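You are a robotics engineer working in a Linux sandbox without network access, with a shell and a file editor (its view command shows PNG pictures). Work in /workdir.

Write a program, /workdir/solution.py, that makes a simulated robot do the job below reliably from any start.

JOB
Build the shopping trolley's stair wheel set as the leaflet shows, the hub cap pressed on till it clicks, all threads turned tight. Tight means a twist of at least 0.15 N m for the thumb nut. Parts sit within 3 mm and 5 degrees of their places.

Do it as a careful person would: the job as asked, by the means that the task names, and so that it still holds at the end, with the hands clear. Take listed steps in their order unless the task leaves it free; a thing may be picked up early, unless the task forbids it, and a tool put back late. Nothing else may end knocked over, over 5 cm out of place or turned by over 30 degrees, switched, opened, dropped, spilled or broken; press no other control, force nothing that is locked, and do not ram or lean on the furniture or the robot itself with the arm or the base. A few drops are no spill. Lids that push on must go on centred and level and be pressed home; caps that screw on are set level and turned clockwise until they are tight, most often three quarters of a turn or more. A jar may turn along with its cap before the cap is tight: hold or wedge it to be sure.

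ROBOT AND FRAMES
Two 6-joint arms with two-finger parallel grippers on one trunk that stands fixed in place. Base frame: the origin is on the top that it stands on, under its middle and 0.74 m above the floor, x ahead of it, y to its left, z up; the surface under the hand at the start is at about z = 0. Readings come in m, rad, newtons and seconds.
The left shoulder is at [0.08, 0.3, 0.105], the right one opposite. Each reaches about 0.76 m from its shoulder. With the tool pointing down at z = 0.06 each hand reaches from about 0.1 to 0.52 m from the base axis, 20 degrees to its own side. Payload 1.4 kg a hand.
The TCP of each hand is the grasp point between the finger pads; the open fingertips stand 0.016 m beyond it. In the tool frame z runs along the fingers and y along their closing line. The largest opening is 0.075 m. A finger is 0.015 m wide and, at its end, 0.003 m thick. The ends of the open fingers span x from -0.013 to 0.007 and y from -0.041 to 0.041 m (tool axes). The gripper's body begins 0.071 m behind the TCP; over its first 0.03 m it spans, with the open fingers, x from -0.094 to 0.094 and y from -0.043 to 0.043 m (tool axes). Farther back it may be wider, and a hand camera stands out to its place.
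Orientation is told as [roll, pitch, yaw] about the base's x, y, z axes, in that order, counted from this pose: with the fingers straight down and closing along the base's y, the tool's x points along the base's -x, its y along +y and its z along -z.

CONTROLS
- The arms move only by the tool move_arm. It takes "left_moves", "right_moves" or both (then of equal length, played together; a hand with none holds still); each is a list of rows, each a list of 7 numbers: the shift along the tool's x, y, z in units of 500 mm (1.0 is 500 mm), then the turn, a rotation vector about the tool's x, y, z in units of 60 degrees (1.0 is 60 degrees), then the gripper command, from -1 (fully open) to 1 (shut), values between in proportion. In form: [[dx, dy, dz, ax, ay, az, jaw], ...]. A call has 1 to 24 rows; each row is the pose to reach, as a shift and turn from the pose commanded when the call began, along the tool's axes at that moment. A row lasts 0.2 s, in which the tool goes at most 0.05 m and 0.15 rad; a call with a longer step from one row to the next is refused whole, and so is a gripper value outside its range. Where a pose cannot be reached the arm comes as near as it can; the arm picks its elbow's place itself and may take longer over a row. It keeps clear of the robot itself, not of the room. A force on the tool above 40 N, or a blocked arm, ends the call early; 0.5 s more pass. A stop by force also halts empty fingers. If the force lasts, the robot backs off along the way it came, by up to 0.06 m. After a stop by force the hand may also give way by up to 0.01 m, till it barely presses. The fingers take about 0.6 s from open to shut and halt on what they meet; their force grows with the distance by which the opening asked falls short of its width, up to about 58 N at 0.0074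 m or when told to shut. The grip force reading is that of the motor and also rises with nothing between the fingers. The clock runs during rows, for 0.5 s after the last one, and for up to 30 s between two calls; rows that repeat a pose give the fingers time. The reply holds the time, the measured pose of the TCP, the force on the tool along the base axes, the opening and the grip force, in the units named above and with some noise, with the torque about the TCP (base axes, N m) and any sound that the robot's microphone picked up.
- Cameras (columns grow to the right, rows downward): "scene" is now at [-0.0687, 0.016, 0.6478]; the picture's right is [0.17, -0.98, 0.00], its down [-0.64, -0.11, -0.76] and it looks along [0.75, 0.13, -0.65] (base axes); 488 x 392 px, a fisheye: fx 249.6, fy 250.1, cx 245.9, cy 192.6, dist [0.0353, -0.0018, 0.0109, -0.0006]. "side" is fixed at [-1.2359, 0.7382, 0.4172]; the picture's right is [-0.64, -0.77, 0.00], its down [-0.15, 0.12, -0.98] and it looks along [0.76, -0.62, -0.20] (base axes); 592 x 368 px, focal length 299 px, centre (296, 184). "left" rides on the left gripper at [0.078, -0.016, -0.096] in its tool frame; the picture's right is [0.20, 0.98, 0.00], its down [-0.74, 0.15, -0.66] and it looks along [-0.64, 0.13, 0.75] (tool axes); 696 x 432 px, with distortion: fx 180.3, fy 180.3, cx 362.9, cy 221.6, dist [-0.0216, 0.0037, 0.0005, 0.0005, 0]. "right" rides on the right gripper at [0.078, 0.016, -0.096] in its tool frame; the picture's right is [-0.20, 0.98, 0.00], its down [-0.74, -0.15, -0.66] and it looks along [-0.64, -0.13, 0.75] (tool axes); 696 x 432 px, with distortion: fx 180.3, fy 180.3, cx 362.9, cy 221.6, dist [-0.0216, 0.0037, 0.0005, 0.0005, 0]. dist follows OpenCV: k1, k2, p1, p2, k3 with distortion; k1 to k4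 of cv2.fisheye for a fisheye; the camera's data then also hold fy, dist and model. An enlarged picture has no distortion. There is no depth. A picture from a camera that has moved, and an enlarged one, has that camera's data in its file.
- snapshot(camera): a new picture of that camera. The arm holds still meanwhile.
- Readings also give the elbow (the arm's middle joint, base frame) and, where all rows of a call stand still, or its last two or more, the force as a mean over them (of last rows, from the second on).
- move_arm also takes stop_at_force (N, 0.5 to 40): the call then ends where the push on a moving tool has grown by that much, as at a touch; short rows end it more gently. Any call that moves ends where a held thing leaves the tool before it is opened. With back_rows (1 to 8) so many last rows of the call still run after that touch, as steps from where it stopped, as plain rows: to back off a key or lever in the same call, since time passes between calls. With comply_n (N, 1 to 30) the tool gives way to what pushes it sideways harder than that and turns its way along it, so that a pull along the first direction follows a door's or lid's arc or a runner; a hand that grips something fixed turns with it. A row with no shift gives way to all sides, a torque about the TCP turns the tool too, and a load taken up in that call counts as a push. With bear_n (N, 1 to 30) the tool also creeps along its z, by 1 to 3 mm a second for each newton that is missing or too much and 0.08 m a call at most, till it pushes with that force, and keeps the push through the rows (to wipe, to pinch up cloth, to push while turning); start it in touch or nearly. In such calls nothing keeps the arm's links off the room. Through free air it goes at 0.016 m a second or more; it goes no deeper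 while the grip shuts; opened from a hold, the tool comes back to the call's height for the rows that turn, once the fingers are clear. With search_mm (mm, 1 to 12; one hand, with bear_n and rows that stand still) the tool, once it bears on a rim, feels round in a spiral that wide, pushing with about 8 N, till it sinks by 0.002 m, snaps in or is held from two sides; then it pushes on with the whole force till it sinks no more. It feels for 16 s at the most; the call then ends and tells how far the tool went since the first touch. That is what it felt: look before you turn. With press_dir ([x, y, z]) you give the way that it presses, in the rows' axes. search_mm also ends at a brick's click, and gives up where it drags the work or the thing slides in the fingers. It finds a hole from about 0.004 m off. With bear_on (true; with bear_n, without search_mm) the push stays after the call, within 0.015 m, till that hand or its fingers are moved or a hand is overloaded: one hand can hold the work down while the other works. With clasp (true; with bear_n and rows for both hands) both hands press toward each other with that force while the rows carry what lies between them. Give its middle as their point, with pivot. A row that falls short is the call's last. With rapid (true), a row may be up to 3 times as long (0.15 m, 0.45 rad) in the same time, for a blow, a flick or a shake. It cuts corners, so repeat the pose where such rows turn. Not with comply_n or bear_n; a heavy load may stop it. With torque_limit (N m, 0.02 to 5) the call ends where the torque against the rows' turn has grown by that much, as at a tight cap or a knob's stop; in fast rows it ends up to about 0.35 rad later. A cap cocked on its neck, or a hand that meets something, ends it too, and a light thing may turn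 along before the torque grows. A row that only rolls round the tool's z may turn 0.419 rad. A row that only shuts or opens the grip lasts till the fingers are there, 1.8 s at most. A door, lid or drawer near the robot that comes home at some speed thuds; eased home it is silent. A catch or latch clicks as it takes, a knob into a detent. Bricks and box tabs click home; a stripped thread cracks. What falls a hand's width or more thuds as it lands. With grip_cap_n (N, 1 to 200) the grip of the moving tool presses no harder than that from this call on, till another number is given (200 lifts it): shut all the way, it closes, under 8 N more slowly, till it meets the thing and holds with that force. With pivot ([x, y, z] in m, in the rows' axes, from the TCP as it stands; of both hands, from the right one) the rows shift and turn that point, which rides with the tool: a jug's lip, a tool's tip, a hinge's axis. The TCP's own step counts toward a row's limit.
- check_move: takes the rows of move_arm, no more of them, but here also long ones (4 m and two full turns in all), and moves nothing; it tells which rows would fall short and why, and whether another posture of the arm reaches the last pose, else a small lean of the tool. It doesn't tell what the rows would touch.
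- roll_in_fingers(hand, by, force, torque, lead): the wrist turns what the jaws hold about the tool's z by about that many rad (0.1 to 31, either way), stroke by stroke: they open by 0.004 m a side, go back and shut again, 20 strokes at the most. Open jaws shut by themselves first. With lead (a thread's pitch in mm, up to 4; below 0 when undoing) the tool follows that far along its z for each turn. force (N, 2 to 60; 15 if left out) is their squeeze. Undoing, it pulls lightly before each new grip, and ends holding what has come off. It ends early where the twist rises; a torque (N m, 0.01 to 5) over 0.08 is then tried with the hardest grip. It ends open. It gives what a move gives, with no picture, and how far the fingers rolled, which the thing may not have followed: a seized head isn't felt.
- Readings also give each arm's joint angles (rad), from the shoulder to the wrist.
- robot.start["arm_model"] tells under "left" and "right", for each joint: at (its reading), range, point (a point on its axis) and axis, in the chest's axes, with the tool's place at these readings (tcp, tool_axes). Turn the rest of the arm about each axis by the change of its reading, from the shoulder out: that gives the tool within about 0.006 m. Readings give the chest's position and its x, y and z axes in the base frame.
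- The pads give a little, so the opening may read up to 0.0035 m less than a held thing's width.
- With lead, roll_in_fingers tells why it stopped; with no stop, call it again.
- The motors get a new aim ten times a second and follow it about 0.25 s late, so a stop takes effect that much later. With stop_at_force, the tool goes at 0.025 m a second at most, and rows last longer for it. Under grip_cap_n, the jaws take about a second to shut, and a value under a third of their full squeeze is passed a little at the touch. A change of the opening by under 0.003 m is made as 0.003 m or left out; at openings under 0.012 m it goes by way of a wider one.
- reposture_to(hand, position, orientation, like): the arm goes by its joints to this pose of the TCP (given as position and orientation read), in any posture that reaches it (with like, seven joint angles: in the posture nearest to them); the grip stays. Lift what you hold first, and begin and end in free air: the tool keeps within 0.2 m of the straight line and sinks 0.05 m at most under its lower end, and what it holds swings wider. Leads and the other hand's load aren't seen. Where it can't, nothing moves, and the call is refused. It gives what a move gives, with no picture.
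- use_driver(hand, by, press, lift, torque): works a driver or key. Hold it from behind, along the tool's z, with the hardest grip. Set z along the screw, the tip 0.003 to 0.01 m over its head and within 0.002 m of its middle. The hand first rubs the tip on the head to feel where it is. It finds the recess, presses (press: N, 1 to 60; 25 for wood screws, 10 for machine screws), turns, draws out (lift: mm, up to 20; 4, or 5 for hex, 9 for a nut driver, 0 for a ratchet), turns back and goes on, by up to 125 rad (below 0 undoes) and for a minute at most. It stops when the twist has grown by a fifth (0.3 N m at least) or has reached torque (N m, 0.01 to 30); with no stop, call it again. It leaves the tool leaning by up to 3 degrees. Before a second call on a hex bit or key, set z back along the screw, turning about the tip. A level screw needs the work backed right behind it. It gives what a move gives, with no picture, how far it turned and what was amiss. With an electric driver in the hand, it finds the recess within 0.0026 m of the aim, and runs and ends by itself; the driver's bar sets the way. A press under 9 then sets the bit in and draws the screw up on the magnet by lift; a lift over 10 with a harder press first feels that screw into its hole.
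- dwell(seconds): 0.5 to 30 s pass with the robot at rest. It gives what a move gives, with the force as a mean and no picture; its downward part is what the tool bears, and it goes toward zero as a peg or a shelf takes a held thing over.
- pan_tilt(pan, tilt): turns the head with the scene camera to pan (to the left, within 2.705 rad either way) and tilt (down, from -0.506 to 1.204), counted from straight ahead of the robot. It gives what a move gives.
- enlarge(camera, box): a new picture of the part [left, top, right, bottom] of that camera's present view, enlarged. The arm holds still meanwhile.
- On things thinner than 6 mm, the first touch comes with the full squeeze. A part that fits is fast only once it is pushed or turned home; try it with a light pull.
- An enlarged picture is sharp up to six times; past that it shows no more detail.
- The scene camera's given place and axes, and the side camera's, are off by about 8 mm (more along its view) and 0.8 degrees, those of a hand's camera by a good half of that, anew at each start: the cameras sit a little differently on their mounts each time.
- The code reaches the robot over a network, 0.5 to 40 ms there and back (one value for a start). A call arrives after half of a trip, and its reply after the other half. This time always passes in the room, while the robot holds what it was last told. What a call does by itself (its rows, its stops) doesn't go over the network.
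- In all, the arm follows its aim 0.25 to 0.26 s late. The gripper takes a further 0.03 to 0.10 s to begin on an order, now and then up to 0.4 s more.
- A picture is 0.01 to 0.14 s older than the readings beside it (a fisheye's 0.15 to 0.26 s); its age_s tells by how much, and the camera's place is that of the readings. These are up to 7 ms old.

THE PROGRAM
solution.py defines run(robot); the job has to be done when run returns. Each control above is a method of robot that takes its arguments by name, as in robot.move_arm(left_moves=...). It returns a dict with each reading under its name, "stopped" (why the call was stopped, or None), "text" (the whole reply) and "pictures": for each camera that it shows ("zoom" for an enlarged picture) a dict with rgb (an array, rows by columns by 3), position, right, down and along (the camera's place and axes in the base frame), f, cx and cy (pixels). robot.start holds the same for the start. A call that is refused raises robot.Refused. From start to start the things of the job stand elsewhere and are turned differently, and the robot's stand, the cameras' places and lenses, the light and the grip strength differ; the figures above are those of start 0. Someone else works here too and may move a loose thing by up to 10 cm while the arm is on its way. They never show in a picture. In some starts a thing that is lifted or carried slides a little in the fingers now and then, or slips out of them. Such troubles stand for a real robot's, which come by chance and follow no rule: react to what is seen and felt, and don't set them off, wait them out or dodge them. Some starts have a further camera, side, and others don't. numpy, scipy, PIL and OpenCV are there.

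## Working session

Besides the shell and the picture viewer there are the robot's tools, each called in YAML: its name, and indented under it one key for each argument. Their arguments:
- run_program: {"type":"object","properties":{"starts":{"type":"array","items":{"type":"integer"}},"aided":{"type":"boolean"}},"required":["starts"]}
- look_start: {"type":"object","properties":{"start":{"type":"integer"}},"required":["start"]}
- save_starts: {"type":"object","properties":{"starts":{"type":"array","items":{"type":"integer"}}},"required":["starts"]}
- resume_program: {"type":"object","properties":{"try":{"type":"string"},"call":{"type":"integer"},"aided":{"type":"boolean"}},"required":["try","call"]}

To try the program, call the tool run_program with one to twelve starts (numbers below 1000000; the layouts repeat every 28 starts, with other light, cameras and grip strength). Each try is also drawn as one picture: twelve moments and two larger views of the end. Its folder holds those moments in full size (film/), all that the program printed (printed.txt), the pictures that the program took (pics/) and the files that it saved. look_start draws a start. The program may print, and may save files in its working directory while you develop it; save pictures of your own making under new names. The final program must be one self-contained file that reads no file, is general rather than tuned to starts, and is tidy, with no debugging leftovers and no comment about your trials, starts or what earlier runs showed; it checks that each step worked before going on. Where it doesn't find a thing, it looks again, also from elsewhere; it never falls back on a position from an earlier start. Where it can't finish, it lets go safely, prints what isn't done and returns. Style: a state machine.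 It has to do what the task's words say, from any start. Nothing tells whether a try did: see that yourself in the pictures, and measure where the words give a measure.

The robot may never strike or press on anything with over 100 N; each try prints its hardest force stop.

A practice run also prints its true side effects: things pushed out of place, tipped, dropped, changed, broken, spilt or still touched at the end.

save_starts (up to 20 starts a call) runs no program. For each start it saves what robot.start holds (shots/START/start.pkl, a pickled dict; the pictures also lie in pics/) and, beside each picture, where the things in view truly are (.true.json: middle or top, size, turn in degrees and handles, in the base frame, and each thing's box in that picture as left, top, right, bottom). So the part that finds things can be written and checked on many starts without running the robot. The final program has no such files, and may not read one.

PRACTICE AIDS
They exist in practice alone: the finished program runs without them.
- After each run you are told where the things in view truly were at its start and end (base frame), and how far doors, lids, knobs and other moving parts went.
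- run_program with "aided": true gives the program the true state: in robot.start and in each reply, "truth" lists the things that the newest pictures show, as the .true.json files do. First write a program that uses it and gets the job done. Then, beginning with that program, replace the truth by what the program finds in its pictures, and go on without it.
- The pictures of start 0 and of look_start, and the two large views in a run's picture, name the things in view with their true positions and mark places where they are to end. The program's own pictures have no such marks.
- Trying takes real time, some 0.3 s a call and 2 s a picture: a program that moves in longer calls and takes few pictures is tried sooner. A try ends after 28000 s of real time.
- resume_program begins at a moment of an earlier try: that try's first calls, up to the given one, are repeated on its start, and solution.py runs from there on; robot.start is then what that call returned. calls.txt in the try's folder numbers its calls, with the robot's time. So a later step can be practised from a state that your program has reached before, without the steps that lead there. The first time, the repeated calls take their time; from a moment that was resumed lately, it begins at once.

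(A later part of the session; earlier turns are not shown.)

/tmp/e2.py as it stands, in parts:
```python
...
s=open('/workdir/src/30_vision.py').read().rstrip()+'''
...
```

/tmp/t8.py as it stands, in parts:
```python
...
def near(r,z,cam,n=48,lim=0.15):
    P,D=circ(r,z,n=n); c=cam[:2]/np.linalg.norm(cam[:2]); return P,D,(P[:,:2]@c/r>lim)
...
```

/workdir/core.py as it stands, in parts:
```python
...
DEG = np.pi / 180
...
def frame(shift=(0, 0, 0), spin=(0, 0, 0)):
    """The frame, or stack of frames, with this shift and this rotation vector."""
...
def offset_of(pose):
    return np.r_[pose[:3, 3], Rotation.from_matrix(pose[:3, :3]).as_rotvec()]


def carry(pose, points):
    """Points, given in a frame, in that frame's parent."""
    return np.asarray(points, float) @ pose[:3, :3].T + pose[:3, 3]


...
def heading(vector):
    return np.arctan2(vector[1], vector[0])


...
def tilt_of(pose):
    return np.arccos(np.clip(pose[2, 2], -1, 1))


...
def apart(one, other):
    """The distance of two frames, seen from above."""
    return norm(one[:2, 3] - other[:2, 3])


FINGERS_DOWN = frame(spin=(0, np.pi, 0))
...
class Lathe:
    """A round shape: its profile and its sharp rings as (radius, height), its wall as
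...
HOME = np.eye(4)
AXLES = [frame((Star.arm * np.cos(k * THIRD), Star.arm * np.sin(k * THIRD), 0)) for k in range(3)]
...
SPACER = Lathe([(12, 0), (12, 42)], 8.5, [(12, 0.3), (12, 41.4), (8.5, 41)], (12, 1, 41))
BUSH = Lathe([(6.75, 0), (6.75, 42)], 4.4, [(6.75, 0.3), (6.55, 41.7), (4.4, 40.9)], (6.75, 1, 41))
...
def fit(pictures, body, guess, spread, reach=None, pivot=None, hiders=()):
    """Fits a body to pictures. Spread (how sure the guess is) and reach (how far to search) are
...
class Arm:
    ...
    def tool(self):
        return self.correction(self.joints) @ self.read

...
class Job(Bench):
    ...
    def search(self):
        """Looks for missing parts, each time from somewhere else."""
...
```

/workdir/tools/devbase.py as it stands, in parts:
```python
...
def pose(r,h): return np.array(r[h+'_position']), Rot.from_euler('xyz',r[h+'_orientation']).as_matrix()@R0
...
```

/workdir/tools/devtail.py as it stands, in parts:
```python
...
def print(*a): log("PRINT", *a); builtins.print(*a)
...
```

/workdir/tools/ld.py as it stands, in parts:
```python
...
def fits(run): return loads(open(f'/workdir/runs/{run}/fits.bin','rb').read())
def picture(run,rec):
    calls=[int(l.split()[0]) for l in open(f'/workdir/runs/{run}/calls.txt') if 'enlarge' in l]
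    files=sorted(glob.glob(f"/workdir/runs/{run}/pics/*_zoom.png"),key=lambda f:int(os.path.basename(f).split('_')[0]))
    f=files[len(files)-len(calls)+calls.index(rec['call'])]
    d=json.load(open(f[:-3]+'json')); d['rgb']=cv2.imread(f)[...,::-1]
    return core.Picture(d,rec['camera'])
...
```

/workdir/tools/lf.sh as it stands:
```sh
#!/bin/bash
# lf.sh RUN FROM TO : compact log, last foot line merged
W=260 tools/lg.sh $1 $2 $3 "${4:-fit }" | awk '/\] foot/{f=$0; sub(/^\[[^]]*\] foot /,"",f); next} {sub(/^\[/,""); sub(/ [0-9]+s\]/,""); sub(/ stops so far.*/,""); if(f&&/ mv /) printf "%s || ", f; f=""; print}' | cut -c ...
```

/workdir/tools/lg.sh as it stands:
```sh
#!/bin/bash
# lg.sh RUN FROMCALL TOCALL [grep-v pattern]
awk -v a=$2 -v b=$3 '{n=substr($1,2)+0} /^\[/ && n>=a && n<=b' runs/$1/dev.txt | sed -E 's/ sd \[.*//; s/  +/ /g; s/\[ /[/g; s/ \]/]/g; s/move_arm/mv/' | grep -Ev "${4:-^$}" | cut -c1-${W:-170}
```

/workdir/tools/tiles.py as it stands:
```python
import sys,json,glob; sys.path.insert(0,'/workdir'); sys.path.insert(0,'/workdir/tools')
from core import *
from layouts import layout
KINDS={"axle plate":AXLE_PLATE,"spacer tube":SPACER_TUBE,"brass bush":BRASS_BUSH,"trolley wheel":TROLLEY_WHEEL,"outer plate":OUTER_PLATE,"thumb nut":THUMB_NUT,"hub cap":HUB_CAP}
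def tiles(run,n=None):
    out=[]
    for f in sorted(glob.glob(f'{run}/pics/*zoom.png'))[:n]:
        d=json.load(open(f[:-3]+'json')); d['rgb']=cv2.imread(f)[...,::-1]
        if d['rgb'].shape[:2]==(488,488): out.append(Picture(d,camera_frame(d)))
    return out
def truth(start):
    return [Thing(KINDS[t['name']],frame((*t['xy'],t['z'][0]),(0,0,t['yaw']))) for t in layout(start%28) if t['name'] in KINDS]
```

```bash
cd /workdir && W2=260 tools/lf.sh 025_start62 333 352 | sed -E 's/ M \[[^]]*\]//' | cut -c1-210; echo; W2=260 tools/lf.sh 025_start79 358 378 | sed -E 's/ M \[[^]]*\]//' | cut -c1-210
```

```text
333 mv 2 [292.5 154.1 93.] F [0.4, -0.3, 0.8] w 25.2 26.8 
[0.61 -0.53 46.02 -0.04 0.09 -0.06] push 0.8 || 334 mv 2 [292.3 155.3 90.5] F [-1.1, 0.6, -1.3] w 25.2 27.3 
334 STATE push_home wheel
[-0.29 -1.12 43.53 -0.22 -0.26 0.06] push -1.3 || 335 mv 3 [293.4 154.5 84.3] F [2.6, -2.7, 0.4] w 25.2 27.0 
[0.23 0.48 37.37 0.24 -0.32 0.05] push 0.4 || 336 mv 3 [292.4 154.8 75.] F [1.3, -1.1, 0.1] w 25.2 26.8 
[-0.05 -0.9 28.03 -0.13 -0.18 -0.] push 0.1 || 337 mv 3 [292.8 154.3 68.3] F [0.4, 0.5, 0.4] w 25.2 26.9 
[0.36 -0.24 21.35 0.08 -0.26 -0.06] push 0.4 || 338 mv 3 [293. 154.4 59.3] F [-0.3, 0.7, -0.2] w 25.2 26.9 
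[-0.05 0.02 12.35 0.23 -0.01 0.05] push -0.2 || 339 mv 2 [293.3 154.1 58.9] F [-1.8, 1.4, 1.7] w 25.2 27.0 
[0.21 0.44 11.95 0.34 -0.05 0.05] push 1.7 || 340 mv 2 [293.8 154.1 58.7] F [0.9, -0.7, 5.1] w 25.2 26.8 
[0.08 0.95 11.77 0.34 -0.05 0.05] push 5.1 || 341 mv 2 [293.9 154.3 58.6] F [1.4, -1.2, 7.8] w 25.2 26.9 
[-0.13 0.99 11.66 0.34 -0.05 0.1] push 7.8 || 342 mv 2 [293.7 154.1 58.5] F [1.8, -1.3, 11.1] w 25.2 26.6 
[0.09 0.85 11.57 0.34 -0.05 -0.01] push 11.1 || 343 mv 2 [293.7 153.9 58.2] F [1.0, -0.9, 13.9] w 25.2 27.1 
[0.27 0.9 11.26 0.34 -0.05 -0.01] push 13.9 || 344 mv 2 [293.7 154. 58.2] F [2.5, -1.1, 14.7] w 25.2 26.6 
[0.17 0.87 11.26 0.34 -0.05 -0.01] push 14.7 || 345 mv 2 [292.3 155.1 52.7] F [2.9, -1.1, 2.3] w 25.2 26.7 stopped in row 2 (left hand): the force on the tool passed its limit at 43 N (the readings are from aft
345 PRINT In 'push_home': the left arm stopped short: stopped in row 2 (left hand): the force on the tool passed its limit at 43 N (the readings are from after the stop); the commanded pose is now the measured 
345 STATE recover wheel
346 mv 2 [292.7 155.6 52.6] F [-1.2, -0.1, 0.9] w 25.2 26.8
347 mv 2 [292.7 155.6 52.6] F [-0.6, -0.2, 0.3] w 25.2 27.2
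347 STATE release wheel
[-1.23 -0.47 5.68 0.36 0. 0.1] push 0.3 || 348 mv 1 [292.8 155.3 53.3] F [-0.8, 0.6, -0.1] w 38.0 0.0
349 mv 5 [292.9 155.3 78.9] F [-0.4, 0.8, -2.2] w 38.0 0.2
349 STATE inspect wheel
350 SITS wheel [0.77 -0.34 0.37 0.11 0.12 -0.] T(5,-1,0.6|z7 y146)
350 STATE choose wheel
350 STATE approach wheel
352 mv 22 [315.9 517.6 77.4] F [4.3, 3.7, 0.8] w 44.1 0.0

358 held [1.1 -0.09 45.27 -62.02 168.83 0.17] bias 0.0
358 STATE enter wheel
[0.14 -0.21 49.87 -0.35 0.37 0.07] push -1.7 || 359 mv 2 [206.5 353.8 95.5] F [0.9, -0.3, -0.1] w 24.8 26.0 
[0.21 -0.14 48.88 -0.09 0.21 0.07] push -0.1 || 360 mv 2 [205.8 353.5 92.9] F [0.6, 0.1, -0.7] w 24.8 26.5 
[-0.27 -0.65 46.29 -0.06 0.09 -0.04] push -0.7 || 361 mv 2 [206. 354.1 90.] F [-0.7, -0.5, -0.7] w 24.8 26.8 
361 STATE push_home wheel
[-0.2 0.06 43.41 0.08 -0.01 0.07] push -0.7 || 362 mv 3 [207.2 353.9 81.5] F [-0.6, 0.5, 0.4] w 24.8 26.9 
[1.24 0.23 34.95 0.14 -0.26 -0.15] push 0.4 || 363 mv 3 [206.8 354.4 74.2] F [-1.3, 1.3, 0.7] w 24.8 26.5 
[0.68 0.48 27.67 0.14 -0.26 -0.15] push 0.7 || 364 mv 3 [205.6 354. 64.9] F [-3.7, -0.3, -3.1] w 24.8 26.6 
[-0.92 -0.78 18.34 -0.34 0.53 -0.21] push -3.1 || 365 mv 3 [207.3 354.7 58.7] F [0.8, 0.4, -0.1] w 24.8 26.5 
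[0.94 0.73 12.19 0.12 -0.06 0.07] push -0.1 || 366 mv 2 [206.9 354.6 53.9] F [0.4, 0.1, 0.4] w 24.8 26.0 
[0.68 0.56 7.41 0.22 -0.19 0.08] push 0.4 || 367 mv 2 [206.7 354.8 53.] F [1.8, -0.1, 4.2] w 24.8 26.2 
[0.47 0.74 6.51 0.29 -0.27 0.07] push 4.2 || 368 mv 2 [206.7 354.9 52.8] F [0.3, 0.1, 7.3] w 24.8 26.2 
[0.4 0.77 6.31 0.22 -0.19 0.08] push 7.3 || 369 mv 2 [206.9 355. 52.6] F [2.4, 0.3, 10.0] w 24.8 26.7 
[0.62 0.98 6.12 0.29 -0.28 0.08] push 10.0 || 370 mv 2 [206.9 355. 52.6] F [1.0, 0.1, 11.2] w 24.8 26.3 left hand out of reach, approached as far as the arm can: row 1 (row 1: the arm would meet the robot's bod
370 PRINT In 'push_home': the left arm stopped short: reach.
370 STATE recover wheel
371 mv 2 [206.9 355. 52.6] F [1.5, -0.1, 10.2] w 24.8 26.5 
372 mv 2 [206.9 355. 52.6] F [1.2, -0.3, 10.6] w 24.8 26.5 
372 STATE release wheel
[0.62 0.98 6.12 0.29 -0.28 0.08] push 10.6 || 373 mv 1 [207.1 355.2 52.5] F [1.2, 1.2, 8.6] w 37.2 0.0 
374 mv 5 [204.2 354.6 69.9] F [-0.2, -0.2, -1.0] w 37.7 0.0 
374 STATE inspect wheel
375 SITS wheel [0.67 -0.4 -0.28 0.2 0.12 -0.] T(1,2,0.2|z7 y-113)
375 STATE choose wheel
375 STATE approach wheel
377 mv 18 [257.1 630.6 72.7] F [0.2, 0.7, 0.5] w 43.7 0.0 
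378 mv 3 [255. 630.2 73.3] F [-0.2, -1.1, -0.2] w 43.7 0.0 
```

```bash
cd /workdir && grep -h "out of reach" runs/025_start79/dev.txt runs/025_start57/dev.txt | cut -c1-620 | head -5; echo; W2=200 tools/lf.sh 025_start57 503 545 | sed -E 's/ M \[[^]]*\]//' | cut -c1-130 | grep -v "STATE choose"
```

```text
[370 399s]     move_arm 2  [206.9 355.   52.6] F [1.0, 0.1, 11.2] M [0.0, 0.03, 0.01] w 24.8 26.3  left hand out of reach, approached as far as the arm can: row 1 (row 1: the arm would meet the robot's body; short by 0.005 m and 0.0 rad)
[511 532s]     move_arm 12  [ 59.5  13.1 131.7] F [1.7, 1.9, 0.3] M [-0.08, 0.09, 0.02] w 74.7 0.1  left hand out of reach, approached as far as the arm can: row 11 (row 11: the arm would meet the robot's body; short by 0.012 m and 0.052 rad)
[538 566s]     move_arm 24  [ 59.1   8.4 134.8] F [1.7, 1.6, -0.4] M [-0.04, 0.04, 0.03] w 74.7 0.1  left hand out of reach, approached as far as the arm can: row 24 (row 24: the arm would meet the robot's body; short by 0.015 m and 0.07 rad)
[571 607s]     move_arm 7  [ 58.2  -3.4 128.3] F [-0.9, 5.6, -4.4] M [-0.06, -0.1, 0.07] w 74.7 0.1  left hand out of reach, approached as far as the arm can: row 2 (row 2: the arm would meet the robot's body; short by 0.003 m and 0.052 rad)
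[596 638s]     move_arm 12  [ 59.6   9.6 132.5] F [2.1, 4.3, -2.0] M [-0.02, -0.06, 0.05] w 74.7 0.0  left hand out of reach, approached as far as the arm can: row 11 (row 11: the arm would meet the robot's body; short by 0.012 m and 0.052 rad)

503 pan_tilt {'pan': -0.9, 'tilt': 1.13} [373.6 298.6 326.1] F [-0.2, 1.7, -1.1] w 51.8 0.0 
505 pan_tilt {'pan': 0, 'tilt': 1.13} [373.6 298.5 326.1] F [0.4, 1.1, -0.5] w 51.8 0.0 
507 pan_tilt {'pan': 0.9, 'tilt': 1.13} [373.6 298.5 326.2] F [-0.7, 0.9, 0.3] w 51.8 0.0 
508 leads [('thumb', 'T(18,6,0.0|z0 y-77)'), ('thumb', 'T(18,7,0.0|z0 y-97)'), ('thumb', 'T(114,-644,0.0|z0 y-77)'), ('thumb', 'T(
508 STATE verify 
508 STATE verify 
508 STATE verify 
509 mv 17 [243.5 51. 123.2] F [0.9, -1.3, 1.3] w 74.7 0.0 
510 verified False thumb nut T(114,-644,0.0|z0 y-77)
510 STATE verify 
510 STATE verify 
510 STATE verify 
510 STATE verify 
510 STATE verify 
510 STATE verify 
510 STATE verify 
511 mv 12 [59.5 13.1 131.7] F [1.7, 1.9, 0.3] w 74.7 0.1 left hand out of reach, approached as far as the arm can: row 11 (row 11:
511 PRINT In 'verify': the left arm stopped short: reach.
511 STATE recover 
512 mv 2 [59.6 13.1 131.7] F [2.2, 0.4, 0.0] w 74.7 0.1 
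513 mv 2 [59.6 12.9 131.9] F [1.8, 2.5, -1.1] w 74.7 0.1 
514 mv 1 [59.5 12.9 131.9] F [1.8, 2.1, -0.2] w 74.7 0.0 
515 mv 2 [59.8 12.6 132.2] F [1.8, 1.6, -0.8] w 74.7 0.1 
516 mv 2 [385. -301.9 335.5] F [0.3, 0.4, 0.0] w 75.1 0.1 
516 STATE verify 
516 STATE verify 
517 mv 7 [80.8 -9.2 123.8] F [0.1, -0.4, 2.0] w 74.7 0.1 
518 verified False thumb nut T(3,-745,0.0|z0 y-177)
518 STATE verify 
519 mv 20 [226.5 294.4 128.8] F [-0.6, -1.0, -0.7] w 74.7 0.0 
520 verified False thumb nut T(14,-128,0.0|z0 y-177)
520 STATE search 
521 mv 14 [374. 295.1 322.7] F [-0.2, -1.5, -0.7] w 74.7 0.1 
522 pan_tilt {'pan': 1.3, 'tilt': 0.78} [374. 295.1 322.7] F [0.2, -0.4, 0.1] w 74.7 0.0 
524 pan_tilt {'pan': 0.65, 'tilt': 0.78} [374. 295.1 322.8] F [0.1, 0.1, -0.6] w 74.7 0.0 
526 pan_tilt {'pan': 0, 'tilt': 0.78} [374. 295.1 322.9] F [-0.4, 0.3, 0.1] w 74.7 0.0 
528 pan_tilt {'pan': -0.65, 'tilt': 0.78} [374. 295.1 322.9] F [-0.1, 0.8, -0.7] w 74.7 0.0 
530 pan_tilt {'pan': -1.3, 'tilt': 0.78} [374. 295.1 323.] F [-0.7, -0.3, -0.8] w 74.7 0.1 
532 pan_tilt {'pan': -0.9, 'tilt': 1.13} [374. 295.1 323.1] F [-0.4, 0.5, -0.4] w 74.7 0.1 
534 pan_tilt {'pan': 0, 'tilt': 1.13} [374. 295.1 323.1] F [-0.4, -0.3, -1.4] w 74.7 0.0 
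536 pan_tilt {'pan': 0.9, 'tilt': 1.13} [374. 295.1 323.2] F [0.3, 1.0, -0.4] w 74.7 0.1 
537 leads [('thumb', 'T(17,7,0.0|z0 y-77)'), ('thumb', 'T(18,8,0.0|z0 y-97)'), ('thumb', 'T(-110,-157,0.0|z0 y-77)'), ('thumb', 'T
537 STATE verify 
537 STATE verify 
537 STATE verify 
537 STATE verify 
537 STATE verify 
537 STATE verify 
537 STATE verify 
538 mv 24 [59.1 8.4 134.8] F [1.7, 1.6, -0.4] w 74.7 0.1 left hand out of reach, approached as far as the arm can: row 24 (row 24:
538 PRINT In 'verify': the left arm stopped short: reach.
538 STATE recover 
539 mv 2 [59.1 8.4 134.8] F [1.0, 1.0, 0.5] w 74.7 0.0 
540 mv 2 [58.9 8.4 134.8] F [1.5, 1.6, -0.1] w 74.7 0.0 
541 mv 1 [58.9 8.4 134.8] F [1.9, 1.6, -0.2] w 74.7 0.1 
542 mv 2 [59. 8.3 135.] F [1.8, 2.7, -1.2] w 74.7 0.1 
543 mv 2 [385. -301.9 335.5] F [-0.6, 0.0, 0.0] w 75.1 0.1 
543 STATE verify 
543 STATE verify 
544 mv 20 [225. 307.5 128.7] F [1.2, -0.7, 0.0] w 74.7 0.2 
545 verified False thumb nut T(23,-125,0.0|z0 y-177)
545 STATE verify 
545 STATE search 
```

```bash
cd /workdir && grep -n "STATE approach hub" runs/025_start77/dev.txt runs/025_start81/dev.txt runs/025_start62/dev.txt runs/025_start66/dev.txt runs/025_start73/dev.txt | cut -c1-90; a=$(grep "STATE grasp hub" runs/025_start77/dev.txt | head -1 | sed -E 's/^\[([0-9]+).*/\1/'); W2=200 tools/lf.sh 025_start77 $((a-3)) $((a+22)) XXX | sed -E 's/ M \[[^]]*\]//' | cut -c1-150; grep -h "part T" runs/025_start{62,66,73,81}/dev.txt | awk 'NR%12==0'
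```

```text
runs/025_start77/dev.txt:1761:[1014 1220s] STATE approach hub cap
runs/025_start81/dev.txt:1906:[1082 1312s] STATE approach hub cap
runs/025_start62/dev.txt:1776:[989 1166s] STATE approach hub cap
runs/025_start66/dev.txt:1804:[971 1192s] STATE approach hub cap
runs/025_start73/dev.txt:1782:[955 1183s] STATE approach hub cap
1017 fit 392 sight<approach match 0.84 n 97 step [-0.82 -1.32 -0.92 -0.38 0.56 0.]
1018 mv 2 [436.5 -110.2 41.5] F [5.3, -5.8, 1.8] w 52.1 0.0 
1019 mv 3 [434.4 -112.3 36.5] F [0.9, -0.5, 0.2] w 52.1 0.1 
1020 fit 393 sight<approach match 0.87 n 100 step [-0.26 0.38 -0.75 -0.29 0.55 -0.]
1020 part T(12,-3,-0.7|z0 y-125) grip 0.002517418352783296 29.999999999999996
1020 STATE grasp hub cap
1021 mv 4 [435.9 -112.2 24.6] F [-0.1, 0.2, 0.7] w 52.1 0.1 
1022 mv 3 [434.3 -112.1 17.7] F [0.8, -0.2, 0.3] w 52.1 0.1 
1023 mv 2 [434.1 -112.1 17.7] F [-1.4, 1.6, 0.1] w 52.1 0.2 
1024 mv 2 [435.3 -112.7 19.5] F [-1.6, 1.5, -0.1] w 52.1 0.0 
1025 mv 2 [434.8 -112.4 19.6] F [-1.9, 1.7, -0.9] w 52.1 0.0 
1026 mv 1 {'grip_cap_n': 30} [434.3 -113.2 18.7] F [1.4, -1.6, 0.0] w 32.7 27.6 
1027 fit 394 fit_held<<genexpr> match 0.89 n 79 step [-1.05 -0.5 -0.08 -0.2 -0. 0.]
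1027 fit 395 fit_held<<genexpr> match 0.94 n 85 step [-0.46 -0.58 -0.93 -0.36 0.25 0.]
1027 held [5.3 -0.03 18.45 -61.39 -138.81 15.91] bias 0.9
1028 mv 9 [433.9 -110.7 49.2] F [-0.9, 0.6, -0.7] w 32.7 27.3 
1029 fit 396 fit_held<<genexpr> match 0.87 n 77 step [0.07 -0.03 -0.06 -0.07 -0.03 0.]
1029 fit 397 fit_held<<genexpr> match 0.90 n 80 step [0.45 -0.11 -0.57 -0.04 0.21 0.]
1029 held [5.37 -0.05 18.4 -61.44 -138.84 15.98] bias 0.9
1029 STATE bring hub cap
1029 PRINT In 'bring': there is no room to put the hub cap on.
1029 STATE recover hub cap
1030 mv 2 [433.4 -110.1 48.6] F [-2.1, 2.8, -0.5] w 32.7 27.4 
1031 mv 2 [433.2 -109.7 48.1] F [-5.0, 6.0, -2.8] w 32.7 27.4 
1031 Traceback (most recent call last):
1031 cpu 137.936500344 real 2321.9177989959717 calls 1031
[995 1173s] part T(6,-3,-1.5|z0 y-100) grip 1.5030239332805433 0.0
[981 1205s] part T(-2,-1,0.5|z0 y-102) grip 0.00035588691202526057 0.0
[960 1188s] part T(3,-3,-0.1|z0 y-79) grip -0.0012092583049688743 0.0
[1096 1328s] part T(3,-2,-1.5|z0 y-113) grip 0.00034418064150021355 18.0
```

```bash
cd /workdir && a=$(grep "STATE grasp hub" runs/025_start81/dev.txt | head -1 | sed -E 's/^\[([0-9]+).*/\1/'); W2=230 tools/lf.sh 025_start81 $((a-1)) $((a+62)) "sight_axle" | sed -E 's/ M \[[^]]*\]//' | cut -c1-150 | head -90
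```

```text
1095 mv 2 [431. -62.6 40.8] F [-9.6, 8.3, -1.8] w 52.4 0.0 
1096 fit 436 sight<approach match 0.88 n 104 step [0.86 0.78 -1.51 0.21 0.44 0.]
1096 part T(3,-2,-1.5|z0 y-113) grip 0.00034418064150021355 18.0
1096 STATE grasp hub cap
1097 mv 4 [429.2 -65.6 20.8] F [0.9, -1.5, -0.4] w 52.4 0.0 
1098 mv 2 [430.5 -65.3 23.9] F [-1.6, 1.9, -0.7] w 52.4 0.0 
1099 mv 2 [431.2 -63.8 19.7] F [1.3, -1.9, -0.1] w 52.4 0.1 
1100 mv 2 [431.3 -62.4 20.8] F [-0.3, -0.9, 0.2] w 52.4 0.1 
1101 mv 1 {'grip_cap_n': 30} [432.7 -62.1 23.7] F [-0.4, 1.6, 0.1] w 33.1 29.1 
1102 fit 437 fit_held<<genexpr> match 0.70 n 63 step [-2.58 1.82 -0.09 0.24 1.53 -0.]
1102 fit 438 fit_held<<genexpr> match 0.95 n 90 step [-1.32 1.49 -2.63 -0.05 -0.06 0.]
1102 SLID -0.6263817533774017 [1.33 0.77 2.92 -0.01 -0.08 0.02]
1102 fit 439 fit_held<sight_held match 0.70 n 63 step [-1.14 0.39 -0.11 -0.13 0.44 0.]
1102 held [3.04 0.45 21.31 -61.02 -149.98 9.98] bias 2.0
1103 mv 10 [431.5 -64.5 62.8] F [-3.7, 2.3, -2.4] w 33.1 29.1 
1104 fit 440 fit_held<<genexpr> match 0.62 n 56 step [-0.22 0.06 -0.09 -0.14 -1.23 0.]
1104 fit 441 fit_held<<genexpr> match 0.81 n 77 step [0.88 -0.31 -1.49 0.15 -0.76 -0.]
1104 SLID 0.5516106790842201 [-1.07 0.57 1.13 -0.63 -0.45 -0.05]
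1104 fit 442 fit_held<sight_held match 0.53 n 48 step [-1.58 0.31 -0.09 -0.05 -0.84 0.]
1104 held [2.02 0.43 21.82 -61.55 -151.38 9.06] bias 2.0
1104 STATE bring hub cap
1106 mv 17 [306.4 160.8 100.3] F [0.9, -0.9, 0.2] w 33.1 29.2 
1107 fit 443 fit_held<<genexpr> match 0.59 n 54 step [0.03 0.12 -0.05 -0.08 -0.06 0.]
1107 fit 444 fit_held<<genexpr> match 0.92 n 86 step [1.7 -0.28 -2.07 -0.11 1.04 0.]
1107 SLID -0.10798349828515796 [-1.95 1.52 1.43 0.81 0.67 0.04]
1107 fit 445 fit_held<sight_held match 0.58 n 53 step [-1.45 0.37 -0.12 -0.12 -0.61 0.]
1107 held [2.35 0.57 21.63 -61.47 -151.04 9.58] bias 2.0
1108 STATE align hub cap
[-3.35 -4.88 78.43 -0.4 0.85 -0.32] push 0.2 || 1109 mv 2 [307.3 165.2 98.3] F [1.1, -0.6, 0.9] w 33.1 29.2 
[-1.08 -0.73 76.42 -0.02 0.46 0.25] push 0.9 || 1111 mv 3 [307.5 165.4 94.3] F [0.6, -0.4, 0.3] w 33.1 29.3 
[-0.66 -0.54 72.54 -0.18 0.14 0.16] push 0.3 || 1113 mv 2 [308.2 165.6 92.7] F [0.0, -0.9, 0.7] w 33.1 29.2 
[-0.2 -0.85 71.23 -0.26 0.06 0.16] push 0.7 || 1115 mv 2 [308.4 165.9 91.7] F [2.4, -0.1, 1.1] w 33.1 29.1 
1117 fit 451 fit_held<<genexpr> match 0.57 n 52 step [-0.05 0.07 -0.08 -0.2 -0.19 0.]
1117 fit 452 fit_held<<genexpr> match 0.93 n 87 step [1.42 -0.4 -1.92 0.08 0.61 -0.]
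1117 SLID 0.05458022414416419 [-1.77 1.14 1.37 0.37 0.48 -0.02]
1117 fit 453 fit_held<sight_held match 0.69 n 62 step [-0.94 0.3 -0.05 0.05 1.5 -0.]
1117 held [3.26 0.44 21.53 -60.68 -149.15 10.45] bias 2.0
1117 AGAIN the part does not come over its seat
1117 STATE align hub cap
1118 fit 454 fit_held<<genexpr> match 0.68 n 62 step [0.07 0.02 -0.02 0.01 0.1 -0.]
1118 fit 455 fit_held<<genexpr> match 0.91 n 85 step [0.99 -0.27 -1.92 -0.04 -1.44 0.]
1118 SLID 0.15885036364825922 [-1.11 0.71 1.49 -0.98 -1.06 0.01]
1118 fit 456 fit_held<sight_held match 0.69 n 62 step [-0.96 0.27 -0.04 0.07 1.43 -0.]
1118 held [3.29 0.44 21.55 -60.67 -149.15 10.4] bias 2.0
1118 STATE enter hub cap
[-0.36 0.3 69.9 1.23 1.53 -0.35] push 1.1 || 1119 mv 2 [307.9 166.3 87.8] F [2.1, -1.5, 0.6] w 33.1 29.6 
[-0.54 0.71 66.09 0.78 0.93 -0.26] push 0.6 || 1120 mv 2 [308.4 166.6 86.8] F [1.0, -0.8, 1.4] w 33.1 28.5 
[0.31 0.72 65.2 0.25 0.09 -0.02] push 1.4 || 1121 mv 2 [308.4 166.1 86.7] F [2.2, 0.2, 3.1] w 33.1 29.1 
[0.18 0.24 65.1 0.25 0.09 -0.02] push 3.1 || 1122 mv 2 [308.6 165.6 86.6] F [0.7, -0.5, 3.4] w 33.1 29.9 
[0.25 -0.35 65.01 0.13 0.04 -0.15] push 3.4 || 1123 mv 2 [308.9 166.2 86.1] F [-0.2, 0.4, 4.4] w 33.1 29.0 
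1123 STATE push_home hub cap
[0.96 -0.03 64.65 -0.51 -0.69 0.09] push 4.4 || 1124 mv 3 [308.9 165.2 85.7] F [-1.8, 1.6, 9.4] w 33.1 29.5 
[0.79 -1.13 64.3 -0.87 -1.06 -0.14] push 9.4 || 1125 mv 3 [309.8 164. 74.2] F [-0.1, -0.8, 5.5] w 33.1 29.6 heard: snap
[0.99 -2.29 52.71 -0.53 -0.02 -0.08] push 5.5 || 1126 mv 2 [309.7 163.7 74.] F [-0.8, 0.7, 10.3] w 33.1 29.1 
[0.88 -2.52 52.52 -0.42 -0.21 -0.06] push 10.3 || 1127 mv 2 [309.6 163.5 73.7] F [-0.3, -0.3, 14.9] w 33.1 28.9 
[0.83 -2.81 52.28 -0.82 -0.54 -0.03] push 14.9 || 1128 mv 2 [309.9 164.5 73.6] F [-1.9, 0.7, 15.3] w 33.1 29.1 
[1.44 -1.93 52.19 -0.86 -0.66 0.16] push 15.3 || 1129 mv 2 [309.9 164.4 73.4] F [-4.7, 2.3, 17.5] w 33.1 29.5 
[1.38 -2. 51.98 -0.78 -0.58 0.05] push 17.5 || 1130 mv 2 [309.9 164.5 73.3] F [-3.4, 3.1, 20.8] w 33.1 28.6 
[1.37 -1.89 51.87 -0.74 -0.46 0.03] push 20.8 || 1131 mv 2 [309.5 164.7 70.8] F [-5.4, 1.9, 20.4] w 33.1 29.5 
[0.98 -1.5 49.33 -0.5 -0.29 0.05] push 20.4 || 1132 mv 2 [309.2 164.2 70.4] F [-4.1, 3.0, 23.9] w 33.1 29.5 
[0.61 -1.97 48.97 -0.74 -0.46 0.03] push 23.9 || 1133 mv 2 [309.6 164.7 70.1] F [-6.5, 3.1, 25.9] w 33.1 29.4 
[1.13 -1.6 48.67 -0.74 -0.46 0.03] push 25.9 || 1134 mv 2 [309.1 163.5 69.5] F [-7.3, 4.7, 27.0] w 33.1 29.4 
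[0.34 -2.49 48.03 -0.39 -0.56 -0.02] push 27.0 || 1135 mv 2 [309.8 164.4 69.] F [-8.0, 4.7, 30.0] w 32.9 29.2 
[1.27 -1.8 47.53 -0.39 -0.56 0.09] push 30.0 || 1136 mv 2 [308.8 164.8 66.8] F [-9.0, 5.2, 31.4] w 33.1 29.3 
[0.28 -1.02 45.27 -0.03 -0.19 0.09] push 31.4 || 1137 mv 2 [308.5 165. 66.4] F [-7.5, 3.2, 32.9] w 33.1 29.4 
[0.02 -0.74 44.87 -0.03 -0.12 0.13] push 32.9 || 1138 mv 2 [309.6 163.5 72.6] F [-1.5, 0.2, 1.7] w 32.9 29.3 stopped in row 2 (left hand): the force o
1138 PRINT In 'push_home': the left arm stopped short: stopped in row 2 (left hand): the force on the tool passed its limit at 40 N (the readings are 
1138 STATE recover hub cap
1139 mv 2 [309.9 163.6 72.7] F [-1.5, 1.2, 3.4] w 32.9 29.4
1140 mv 2 [309.9 163.6 72.7] F [-1.7, 0.9, 4.0] w 32.9 29.1
[1.23 -2.8 51.3 -0.9 -0.78 0.12] push 4.0 || 1141 mv 10 [302.5 168.7 111.7] F [-1.7, 1.2, -5.5] w 32.9 28.9
1141 STATE bring hub cap
1143 mv 3 [300.6 170.4 86.] F [0.6, -0.3, -4.2] w 32.9 29.1
1143 PRINT In 'bring': the left hand did not get to its place.
1143 STATE recover hub cap
1144 mv 4 [297.1 172.2 79.5] F [-0.5, 0.3, -0.6] w 32.9 29.2
1145 mv 3 [294.4 173.7 73.5] F [-0.4, 1.2, 0.1] w 32.9 28.3
[-12.75 12.94 51.27 4.71 4.36 -0.35] push 0.1 || 1146 mv 9 [290.3 176.4 113.5] F [-1.0, -0.4, -5.7] w 32.9 28.8
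1146 STATE bring hub cap
1148 mv 4 [300.7 171. 86.8] F [-0.2, 0.2, -2.7] w 32.9 29.1
1148 PRINT In 'bring': the left hand did not get to its place.
1148 STATE recover hub cap
1149 mv 4 [293.7 175. 74.] F [0.0, -0.3, -3.1] w 32.9 28.4
1150 mv 4 [293.4 175.6 73.2] F [0.8, -0.2, 3.7] w 32.9 29.2
[-13.19 15.09 50.97 4.85 4.38 -0.03] push 3.7 || 1151 mv 10 [288.9 178.5 111.5] F [0.0, 0.4, -5.9] w 32.9 29.1
1151 STATE bring hub cap
1153 mv 4 [300.5 171.2 84.9] F [2.4, -1.6, -3.1] w 32.9 28.8
1153 PRINT In 'bring': the left hand did not get to its place.
1153 STATE recover hub cap
1154 mv 4 [295. 175.3 73.9] F [-0.5, 1.6, -1.9] w 32.9 29.4
```

```bash
cd /workdir && cat > /tmp/h2.py <<'E'
import sys,re,glob,numpy as np
from collections import defaultdict
SEAT={'spacer tube':7,'brass bush':7,'wheel':7,'outer plate':49,'thumb nut':63.3,'hub cap':56}
D=defaultdict(list)
num=lambda s:np.array([float(x) for x in s.split()])
for f in sorted(glob.glob('/workdir/runs/025_*/dev.txt')):
    state=None;steps=[];held=None;free=None;first=None
    for l in open(f):
        m=re.search(r'STATE (\w+) (.*)',l)
        if m:
            state,kind=m[1],m[2].strip()
            if state=='grasp': held=None;first=None;feet=[];n=0
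            if state=='enter': feet=[]
        m=re.search(r'fit_held<<genexpr> match (\S+) n \d+ step \[([^\]]*)\]',l)
        if m: steps.append(num(m[2]))
        m=re.search(r'\] held \[([^\]]*)\]',l)
        if m:
            h=num(m[1]); n+=1
            if held is not None: free=held[2]+steps[-1][2]
            held=h
        m=re.search(r'foot \[([^\]]*)\] push (\S+)',l)
        if m and state in('enter','push_home','catch_thread'): feet.append((num(m[1])[2],float(m[2])))
        if state=='release' and feet and kind in SEAT:
            F=np.array(feet); near=F[(F[:,0]<SEAT[kind]+3.5)&(F[:,1]>2.5)]
            if len(near):
                z=near[0,0]+0.09*near[0,1]-SEAT[kind]
                D[kind].append((f[-10:-8],z,z-(free-held[2])))
            feet=[]
for k,v in D.items():
    a=np.array([x[1:] for x in v]); print(k,'firm err med %.2f mad %.2f | free err med %.2f mad %.2f'%(np.median(a[:,0]),1.48*np.median(abs(a[:,0]-np.median(a[:,0]))),np.median(a[:,1]),1.48*np.median(abs(a[:,1]-np.median(a[:,1])))))
    print('   ',' '.join(f"{a}:{b:.1f}/{c:.1f}" for a,b,c in v))
E
python3 /tmp/h2.py; cat tools/tune.py | head -60
```

```text
spacer tube firm err med 0.17 mad 0.26 | free err med 0.48 mad 0.23
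    57:0.1/0.7 58:1.1/3.0 62:-0.1/0.8 66:0.3/0.4 73:-0.6/-0.0 77:0.6/0.5 79:0.2/0.5 81:0.2/0.3
brass bush firm err med 0.04 mad 0.60 | free err med 1.59 mad 0.30
    57:0.7/1.8 57:0.0/1.6 57:-0.3/1.3 58:2.1/2.0 58:1.5/2.1 58:1.5/0.5 62:-0.4/1.5 62:-0.5/1.4 62:0.0/1.6 66:0.0/1.4 66:0.6/1.4 66:0.9/1.7 73:-0.0/1.9 73:-0.0/1.9 73:-0.3/1.6 77:0.7/1.3 77:1.4/2.1 77:0.8/1.7 79:0.5/2.2 79:-0.3/1.7 79:0.4/1.6 81:-0.2/1.0 81:0.0/1.3 81:-0.0/1.6
wheel firm err med 1.14 mad 1.75 | free err med 1.15 mad 1.77
    57:1.7/1.7 57:1.1/1.0 57:-0.7/-0.8 58:0.0/0.2 58:0.1/0.3 58:3.1/3.2 62:2.7/2.9 62:1.2/1.3 66:4.1/4.1 66:3.0/3.0 66:2.6/2.6 66:-0.1/-0.1 73:1.3/1.7 73:0.4/0.6 73:0.5/0.6 77:-0.7/-0.7 77:2.2/2.3 77:-0.1/-0.1 79:-0.1/-0.1 79:2.3/2.3 79:-0.7/-0.7 81:3.2/3.2 81:2.3/2.3 81:0.0/-0.0
outer plate firm err med 0.42 mad 0.52 | free err med 0.47 mad 0.57
    57:-0.1/-0.0 58:1.2/1.3 62:0.4/0.4 66:0.5/0.5 73:0.9/1.0 77:1.1/1.1 79:0.2/0.2 81:0.2/0.3
thumb nut firm err med -0.07 mad 0.57 | free err med -0.19 mad 0.47
    57:2.2/0.9 58:0.1/0.1 58:-0.1/0.2 58:-0.1/0.1 62:-0.5/-0.1 62:-0.6/-0.4 62:-0.5/-0.3 66:-0.5/-0.6 66:0.0/-0.1 66:-0.7/-0.3 73:0.3/0.4 73:1.8/2.1 73:0.6/0.5 77:0.3/0.2 77:-0.0/-0.2 77:-0.4/-0.6 79:-0.6/-0.8 79:-0.6/-0.5 81:-0.2/-0.5 81:-0.3/-0.4 81:-0.0/-0.2
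hub cap firm err med 1.67 mad 0.54 | free err med 1.59 mad 0.19
    62:1.1/0.8 66:2.0/1.7 73:1.7/1.6
"""generic geometry refinement: views=[(picture,pose,hiders,spread,pivot)], make(params)->body"""
from dv import *
def raw_edges(body,eye):
    pcs=[];lab=[]
    for i,(sh,pl) in enumerate(body):
        P,T=sh.edges(carry(inv(pl),eye)); pcs.append((carry(pl,P),T@pl[:3,:3].T))
    return joined(pcs)
def tune(views,make,x0,sd,iters=5,names=None):
    x=np.array(x0,float); n=len(x); poses=[v[1] for v in views]
    for it in range(iters):
        H=np.diag(1/np.square(sd)); g=H@(np.array(x0)-x); keep=[]; ms=[]
        for (p,pose0,hid,spread),pose in zip(views,poses):
            B=placed(make(x),pose); P,T=raw_edges(B,p.eye); ok=in_sight(P,p.eye,B,hid)&p.shows(p.project(P))
            if ok.sum()<10: keep.append(None); continue
            P,T=P[ok],T[ok]; uv=p.project(P); N=p.normals(P,T); sc=p.scale(P.mean(0)); reach=max(2,(0.8 if it<2 else 0.5)*sc)
            gap,w=p.nearest_edges(uv,N,reach); w=w/(1+(gap/max(.5,reach/4))**2)/(1+(0.25*sc)**2); ms.append(((abs(gap)<max(1,.2*sc))&(w>0)).mean())
            J=[]
            for k in range(n):
                y=x.copy(); y[k]+=1e-3; Q=raw_edges(placed(make(y),pose),p.eye)[0]
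                J.append(((p.project(Q[ok])-uv)*N).sum(1)/1e-3 if len(Q)==len(ok) else 0*gap)
            K=[((p.project(carry(pose@offset(1e-4*e)@inv(pose),P))-uv)*N).sum(1)/1e-4 for e in np.eye(6)]
            J=np.array(J).T;K=np.array(K).T; pr=np.diag(1/np.square(spread))
            C=inv(K.T@(K*w[:,None])+pr); b=K.T@(w*gap)-pr@offset_of(inv(pose0)@pose); E=J.T@(K*w[:,None])
            H+=J.T@(J*w[:,None])-E@C@E.T; g+=J.T@(w*gap)-E@C@b; keep.append((C,b,E))
        d=np.linalg.solve(H,g); x+=d
        poses=[pose if k is None else pose@offset(k[0]@(k[1]-k[2].T@d)) for pose,k in zip(poses,keep)]
        print(it,'match %.3f'%np.mean(ms),x)
    print('sd',np.sqrt(np.diag(inv(H))))
    return x,poses
class Star2(Star):
    def __init__(s,hole,tip,waist,lo,hi,holez=6.5):
        s.tip,s.waist,s.lo,s.hi,s.holez=tip,waist,lo,hi,holez; Star.__init__(s,hole)
    def edges(self,eye):
        points,tangents=self.outline
        faces_eye=(np.cross(tangents,(0,0,1))*(eye-points)).sum(1)>0
        pieces=[(points+np.outer(np.where(faces_eye,self.lo,self.hi),(0,0,1)),tangents)]
        if self.hole:
            points,tangents=ring(self.hole,self.holez,20); pieces+=[(carry(a,points),tangents) for a in AXLES]
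        return joined(pieces)
```

```bash
cd /workdir && cat > /tmp/h3.py <<'E'
import sys; sys.path.insert(0,'/workdir/tools')
from ld import *
from core import *
import core
np.set_printoptions(precision=2,suppress=True,linewidth=200)
def six(p): return offset_of(p)*[1,1,1,1/DEG,1/DEG,1/DEG]
def scaled(sh,k): 
    return Lathe(np.c_[sh.radii,sh.heights],sh.bore,[(r*k,h*k) for r,h in sh.rings],sh.wall and (sh.wall[0]*k,*sh.wall[1:]))
run='025_start58'; F=fits(run)
enters=[int(l.split()[0][1:]) for l in open(f'runs/{run}/dev.txt') if 'STATE enter' in l]
for c in enters:
    if c>1160: break
    held=[r for r in F if r['call']==c and 'fit_held' in r['who']][0]
    ax=[r for r in F if r['call']<c and 'sight_axle' in r['who']][-1]
    sh=held['body'][0][0]; k={id(BUSH):1.0107,id(SPACER):1.003}[id(sh)]
    p=picture(run,held); tool=held['tool']
    f=fit([p],[(scaled(sh,k),HOME)],held['guess'],np.r_[3,.5,3,.7*DEG,5*DEG,1e-4],[5,0,7,0,0,0],pivot=held['pivot'],hiders=held['hiders'])
    seats=[HOME] if sh is SPACER else AXLES
    def rel(pose):
        s=min(seats,key=lambda s:apart(ax['pose']@s,pose)); yaw=frame(spin=(0,0,heading(-tool[:,0])))
        d=inv(yaw)@frame(pose[:3,3]-carry(ax['pose']@s,(0,0,19 if sh is SPACER else 64)))
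        return d[:3,3], (inv(yaw)@pose)[:2,2]/DEG
    print(c,'spacer' if sh is SPACER else 'bush','old',*rel(held['pose']),'new',*rel(f.pose),'m %.2f'%f.match,'lean %.0f'%(tilt_of(tool@FINGERS_DOWN)/DEG),'set z %.1f'%ax['pose'][2,3], six(inv(tool)@f.pose)[[0,2]])
E
python3 /tmp/h3.py | sed -E 's/\[ +/[/g; s/  +/ /g'
```

```text
127 spacer old [0.54 -1.39 1.6 ] [0.16 -0.06] new [1.46 -1.22 0.8 ] [1.18 -0.03] m 0.73 lean 36 set z 0.1 [22.59 32.83]
161 spacer old [-0.31 0.47 2.22] [0.38 -0.04] new [-0.57 0.5 2.38] [-0.18 -0.05] m 0.68 lean 38 set z 0.1 [23.95 30.52]
179 spacer old [0.44 -0.24 2.59] [-0.12 -0.2 ] new [0.32 -0.2 2.68] [-0.58 -0.24] m 0.76 lean 39 set z 0.0 [24.02 30.52]
201 spacer old [0.43 0.47 1.58] [0.02 -0.07] new [0.27 0.49 1.71] [-0.54 -0.04] m 0.74 lean 39 set z 0.1 [24.11 30.36]
266 spacer old [0.37 -0.31 2.86] [-0.04 -0.12] new [0.44 -0.28 2.77] [-0.13 -0.04] m 0.72 lean 39 set z 0.0 [24.19 30.37]
290 spacer old [-0.47 0.35 2.26] [0.16 -0.06] new [-0.38 0.38 2.2 ] [-0.11 -0.04] m 0.74 lean 39 set z 0.0 [24.4 30.1]
311 spacer old [0.31 0.04 1.99] [-0.07 -0.02] new [0.44 0.07 1.96] [-0.39 -0.1 ] m 0.72 lean 39 set z 0.1 [24.48 29.98]
361 spacer old [0.11 0.59 1.9 ] [0.39 0.05] new [0.27 0.62 1.82] [0.15 0.04] m 0.76 lean 39 set z 0.2 [24.59 29.88]
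388 spacer old [-0.31 -0.38 1.54] [0.06 0.07] new [-0.11 -0.34 1.46] [-0.18 0.01] m 0.76 lean 39 set z 0.2 [24.65 29.83]
414 spacer old [-0.02 0.14 1.73] [0.11 -0.08] new [0.31 0.18 1.56] [0.04 -0.1 ] m 0.72 lean 39 set z 0.2 [24.65 29.92]
435 spacer old [-0.04 -0.04 1.77] [-0.15 -0.11] new [1.16 0.06 0.73] [1.83 -0.19] m 0.81 lean 40 set z -0.0 [24.59 31.09]
471 spacer old [0.06 0.5 1.47] [0.27 0.08] new [1.16 0.59 0.47] [2.28 -0.02] m 0.82 lean 40 set z 0.0 [25.05 30.63]
497 spacer old [0.34 -0.62 2.52] [0.05 0.17] new [1.49 -0.54 1.52] [2.04 0.09] m 0.84 lean 40 set z 0.2 [25.06 30.61]
531 spacer old [-0.23 -0.23 2.33] [0.17 -0.03] new [0.94 -0.13 1.33] [2.24 -0.11] m 0.84 lean 41 set z 0.4 [25.24 30.46]
554 spacer old [0.27 -0.04 2.61] [0.02 -0.06] new [1.4 0.06 1.62] [2.06 -0.16] m 0.86 lean 41 set z -0.0 [25.3 30.36]
589 spacer old [0.02 0.15 2.69] [0.45 -0.03] new [-0.42 0.18 3.18] [-1.36 -0.09] m 0.81 lean 44 set z 0.4 [25.38 30.25]
633 bush old [0.12 -0.03 2.32] [-0.12 -0.06] new [0.86 0.1 1.04] [-0.17 -0.07] m 0.96 lean 0 set z -0.1 [0.48 40.77]
680 bush old [-0.41 0.02 1.85] [-0.08 -0.02] new [0.03 0.01 1.35] [-0.44 -0. ] m 0.93 lean 12 set z 0.1 [7.8 43.14]
745 bush old [0.56 -0.84 1.91] [0.06 0.05] new [1.7 -0.71 0.87] [0.05 0.04] m 0.81 lean 23 set z -0.0 [15.03 42.33]
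764 bush old [0.12 -0.41 2.01] [0.14 -0.12] new [1.55 -0.24 0.68] [0.42 -0.08] m 0.79 lean 23 set z -0.3 [15.32 41.99]
782 bush old [0.78 -0.18 2.04] [-0.11 -0.05] new [2.34 0.01 0.58] [0.27 0. ] m 0.78 lean 23 set z -0.3 [15.32 42. ]
801 bush old [0.09 0.1 2.45] [-0.17 -0.15] new [1.67 0.3 1.07] [0.13 -0.12] m 0.80 lean 25 set z -0.1 [16.59 41.27]
849 bush old [-0.07 -0.45 2.11] [0.22 -0.11] new [1.29 -0.29 0.96] [-0.03 -0.19] m 0.75 lean 25 set z 0.0 [16.72 40.97]
875 bush old [0. -0.8 2.1] [-0.01 -0.02] new [1.43 -0.63 0.93] [-0.19 -0.1 ] m 0.75 lean 26 set z -0.2 [17.09 40.82]
898 bush old [0.54 -0.6 1.9 ] [-0.3 -0.14] new [1.99 -0.43 0.77] [-0.54 -0.22] m 0.73 lean 27 set z -0.3 [17.66 40.46]
920 bush old [0.04 0.14 2.15] [0.2 -0.15] new [2.69 0.41 -0.12] [1.43 0.12] m 0.81 lean 30 set z -0.1 [18.3 41.06]
945 bush old [0.12 0.45 1.58] [0. -0.] new [1.62 0.61 0.37] [0.31 0.03] m 0.80 lean 28 set z -0.1 [18.38 40.24]
967 bush old [0.72 -0.65 1.56] [-0.16 -0.12] new [2.19 -0.49 0.39] [0.11 -0.12] m 0.78 lean 29 set z -0.3 [18.68 40.02]
987 bush old [0.01 -0.25 2.17] [0.09 -0.32] new [2.4 -0.04 0.45] [-1.4 -0.1] m 0.78 lean 31 set z -0.2 [18.76 40.12]
1014 bush old [0.84 -0.81 1.85] [-0.06 0.06] new [2.59 -0.68 0.52] [0.62 0.17] m 0.87 lean 31 set z -0.4 [19.77 39.49]
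1040 bush old [0.42 0.17 2.81] [-0.05 0.06] new [2.15 0.33 1.22] [3.06 0.25] m 0.88 lean 31 set z -0.2 [19.77 40.09]
1058 bush old [0.57 -0.06 2.95] [0.41 -0.09] new [2.45 0.15 1.26] [3.81 0.14] m 0.90 lean 31 set z -0.2 [20.33 39.64]
1092 bush old [0.27 -0.26 2.45] [0.19 -0.1 ] new [1.87 -0.09 1.29] [0.71 -0.01] m 0.90 lean 32 set z -0.3 [20.38 39.22]
1113 bush old [-0.15 -0.06 1.38] [-0.02 -0.04] new [1.66 0.17 -0.2 ] [3.26 0.2 ] m 0.90 lean 32 set z -0.4 [20.36 39.64]
```

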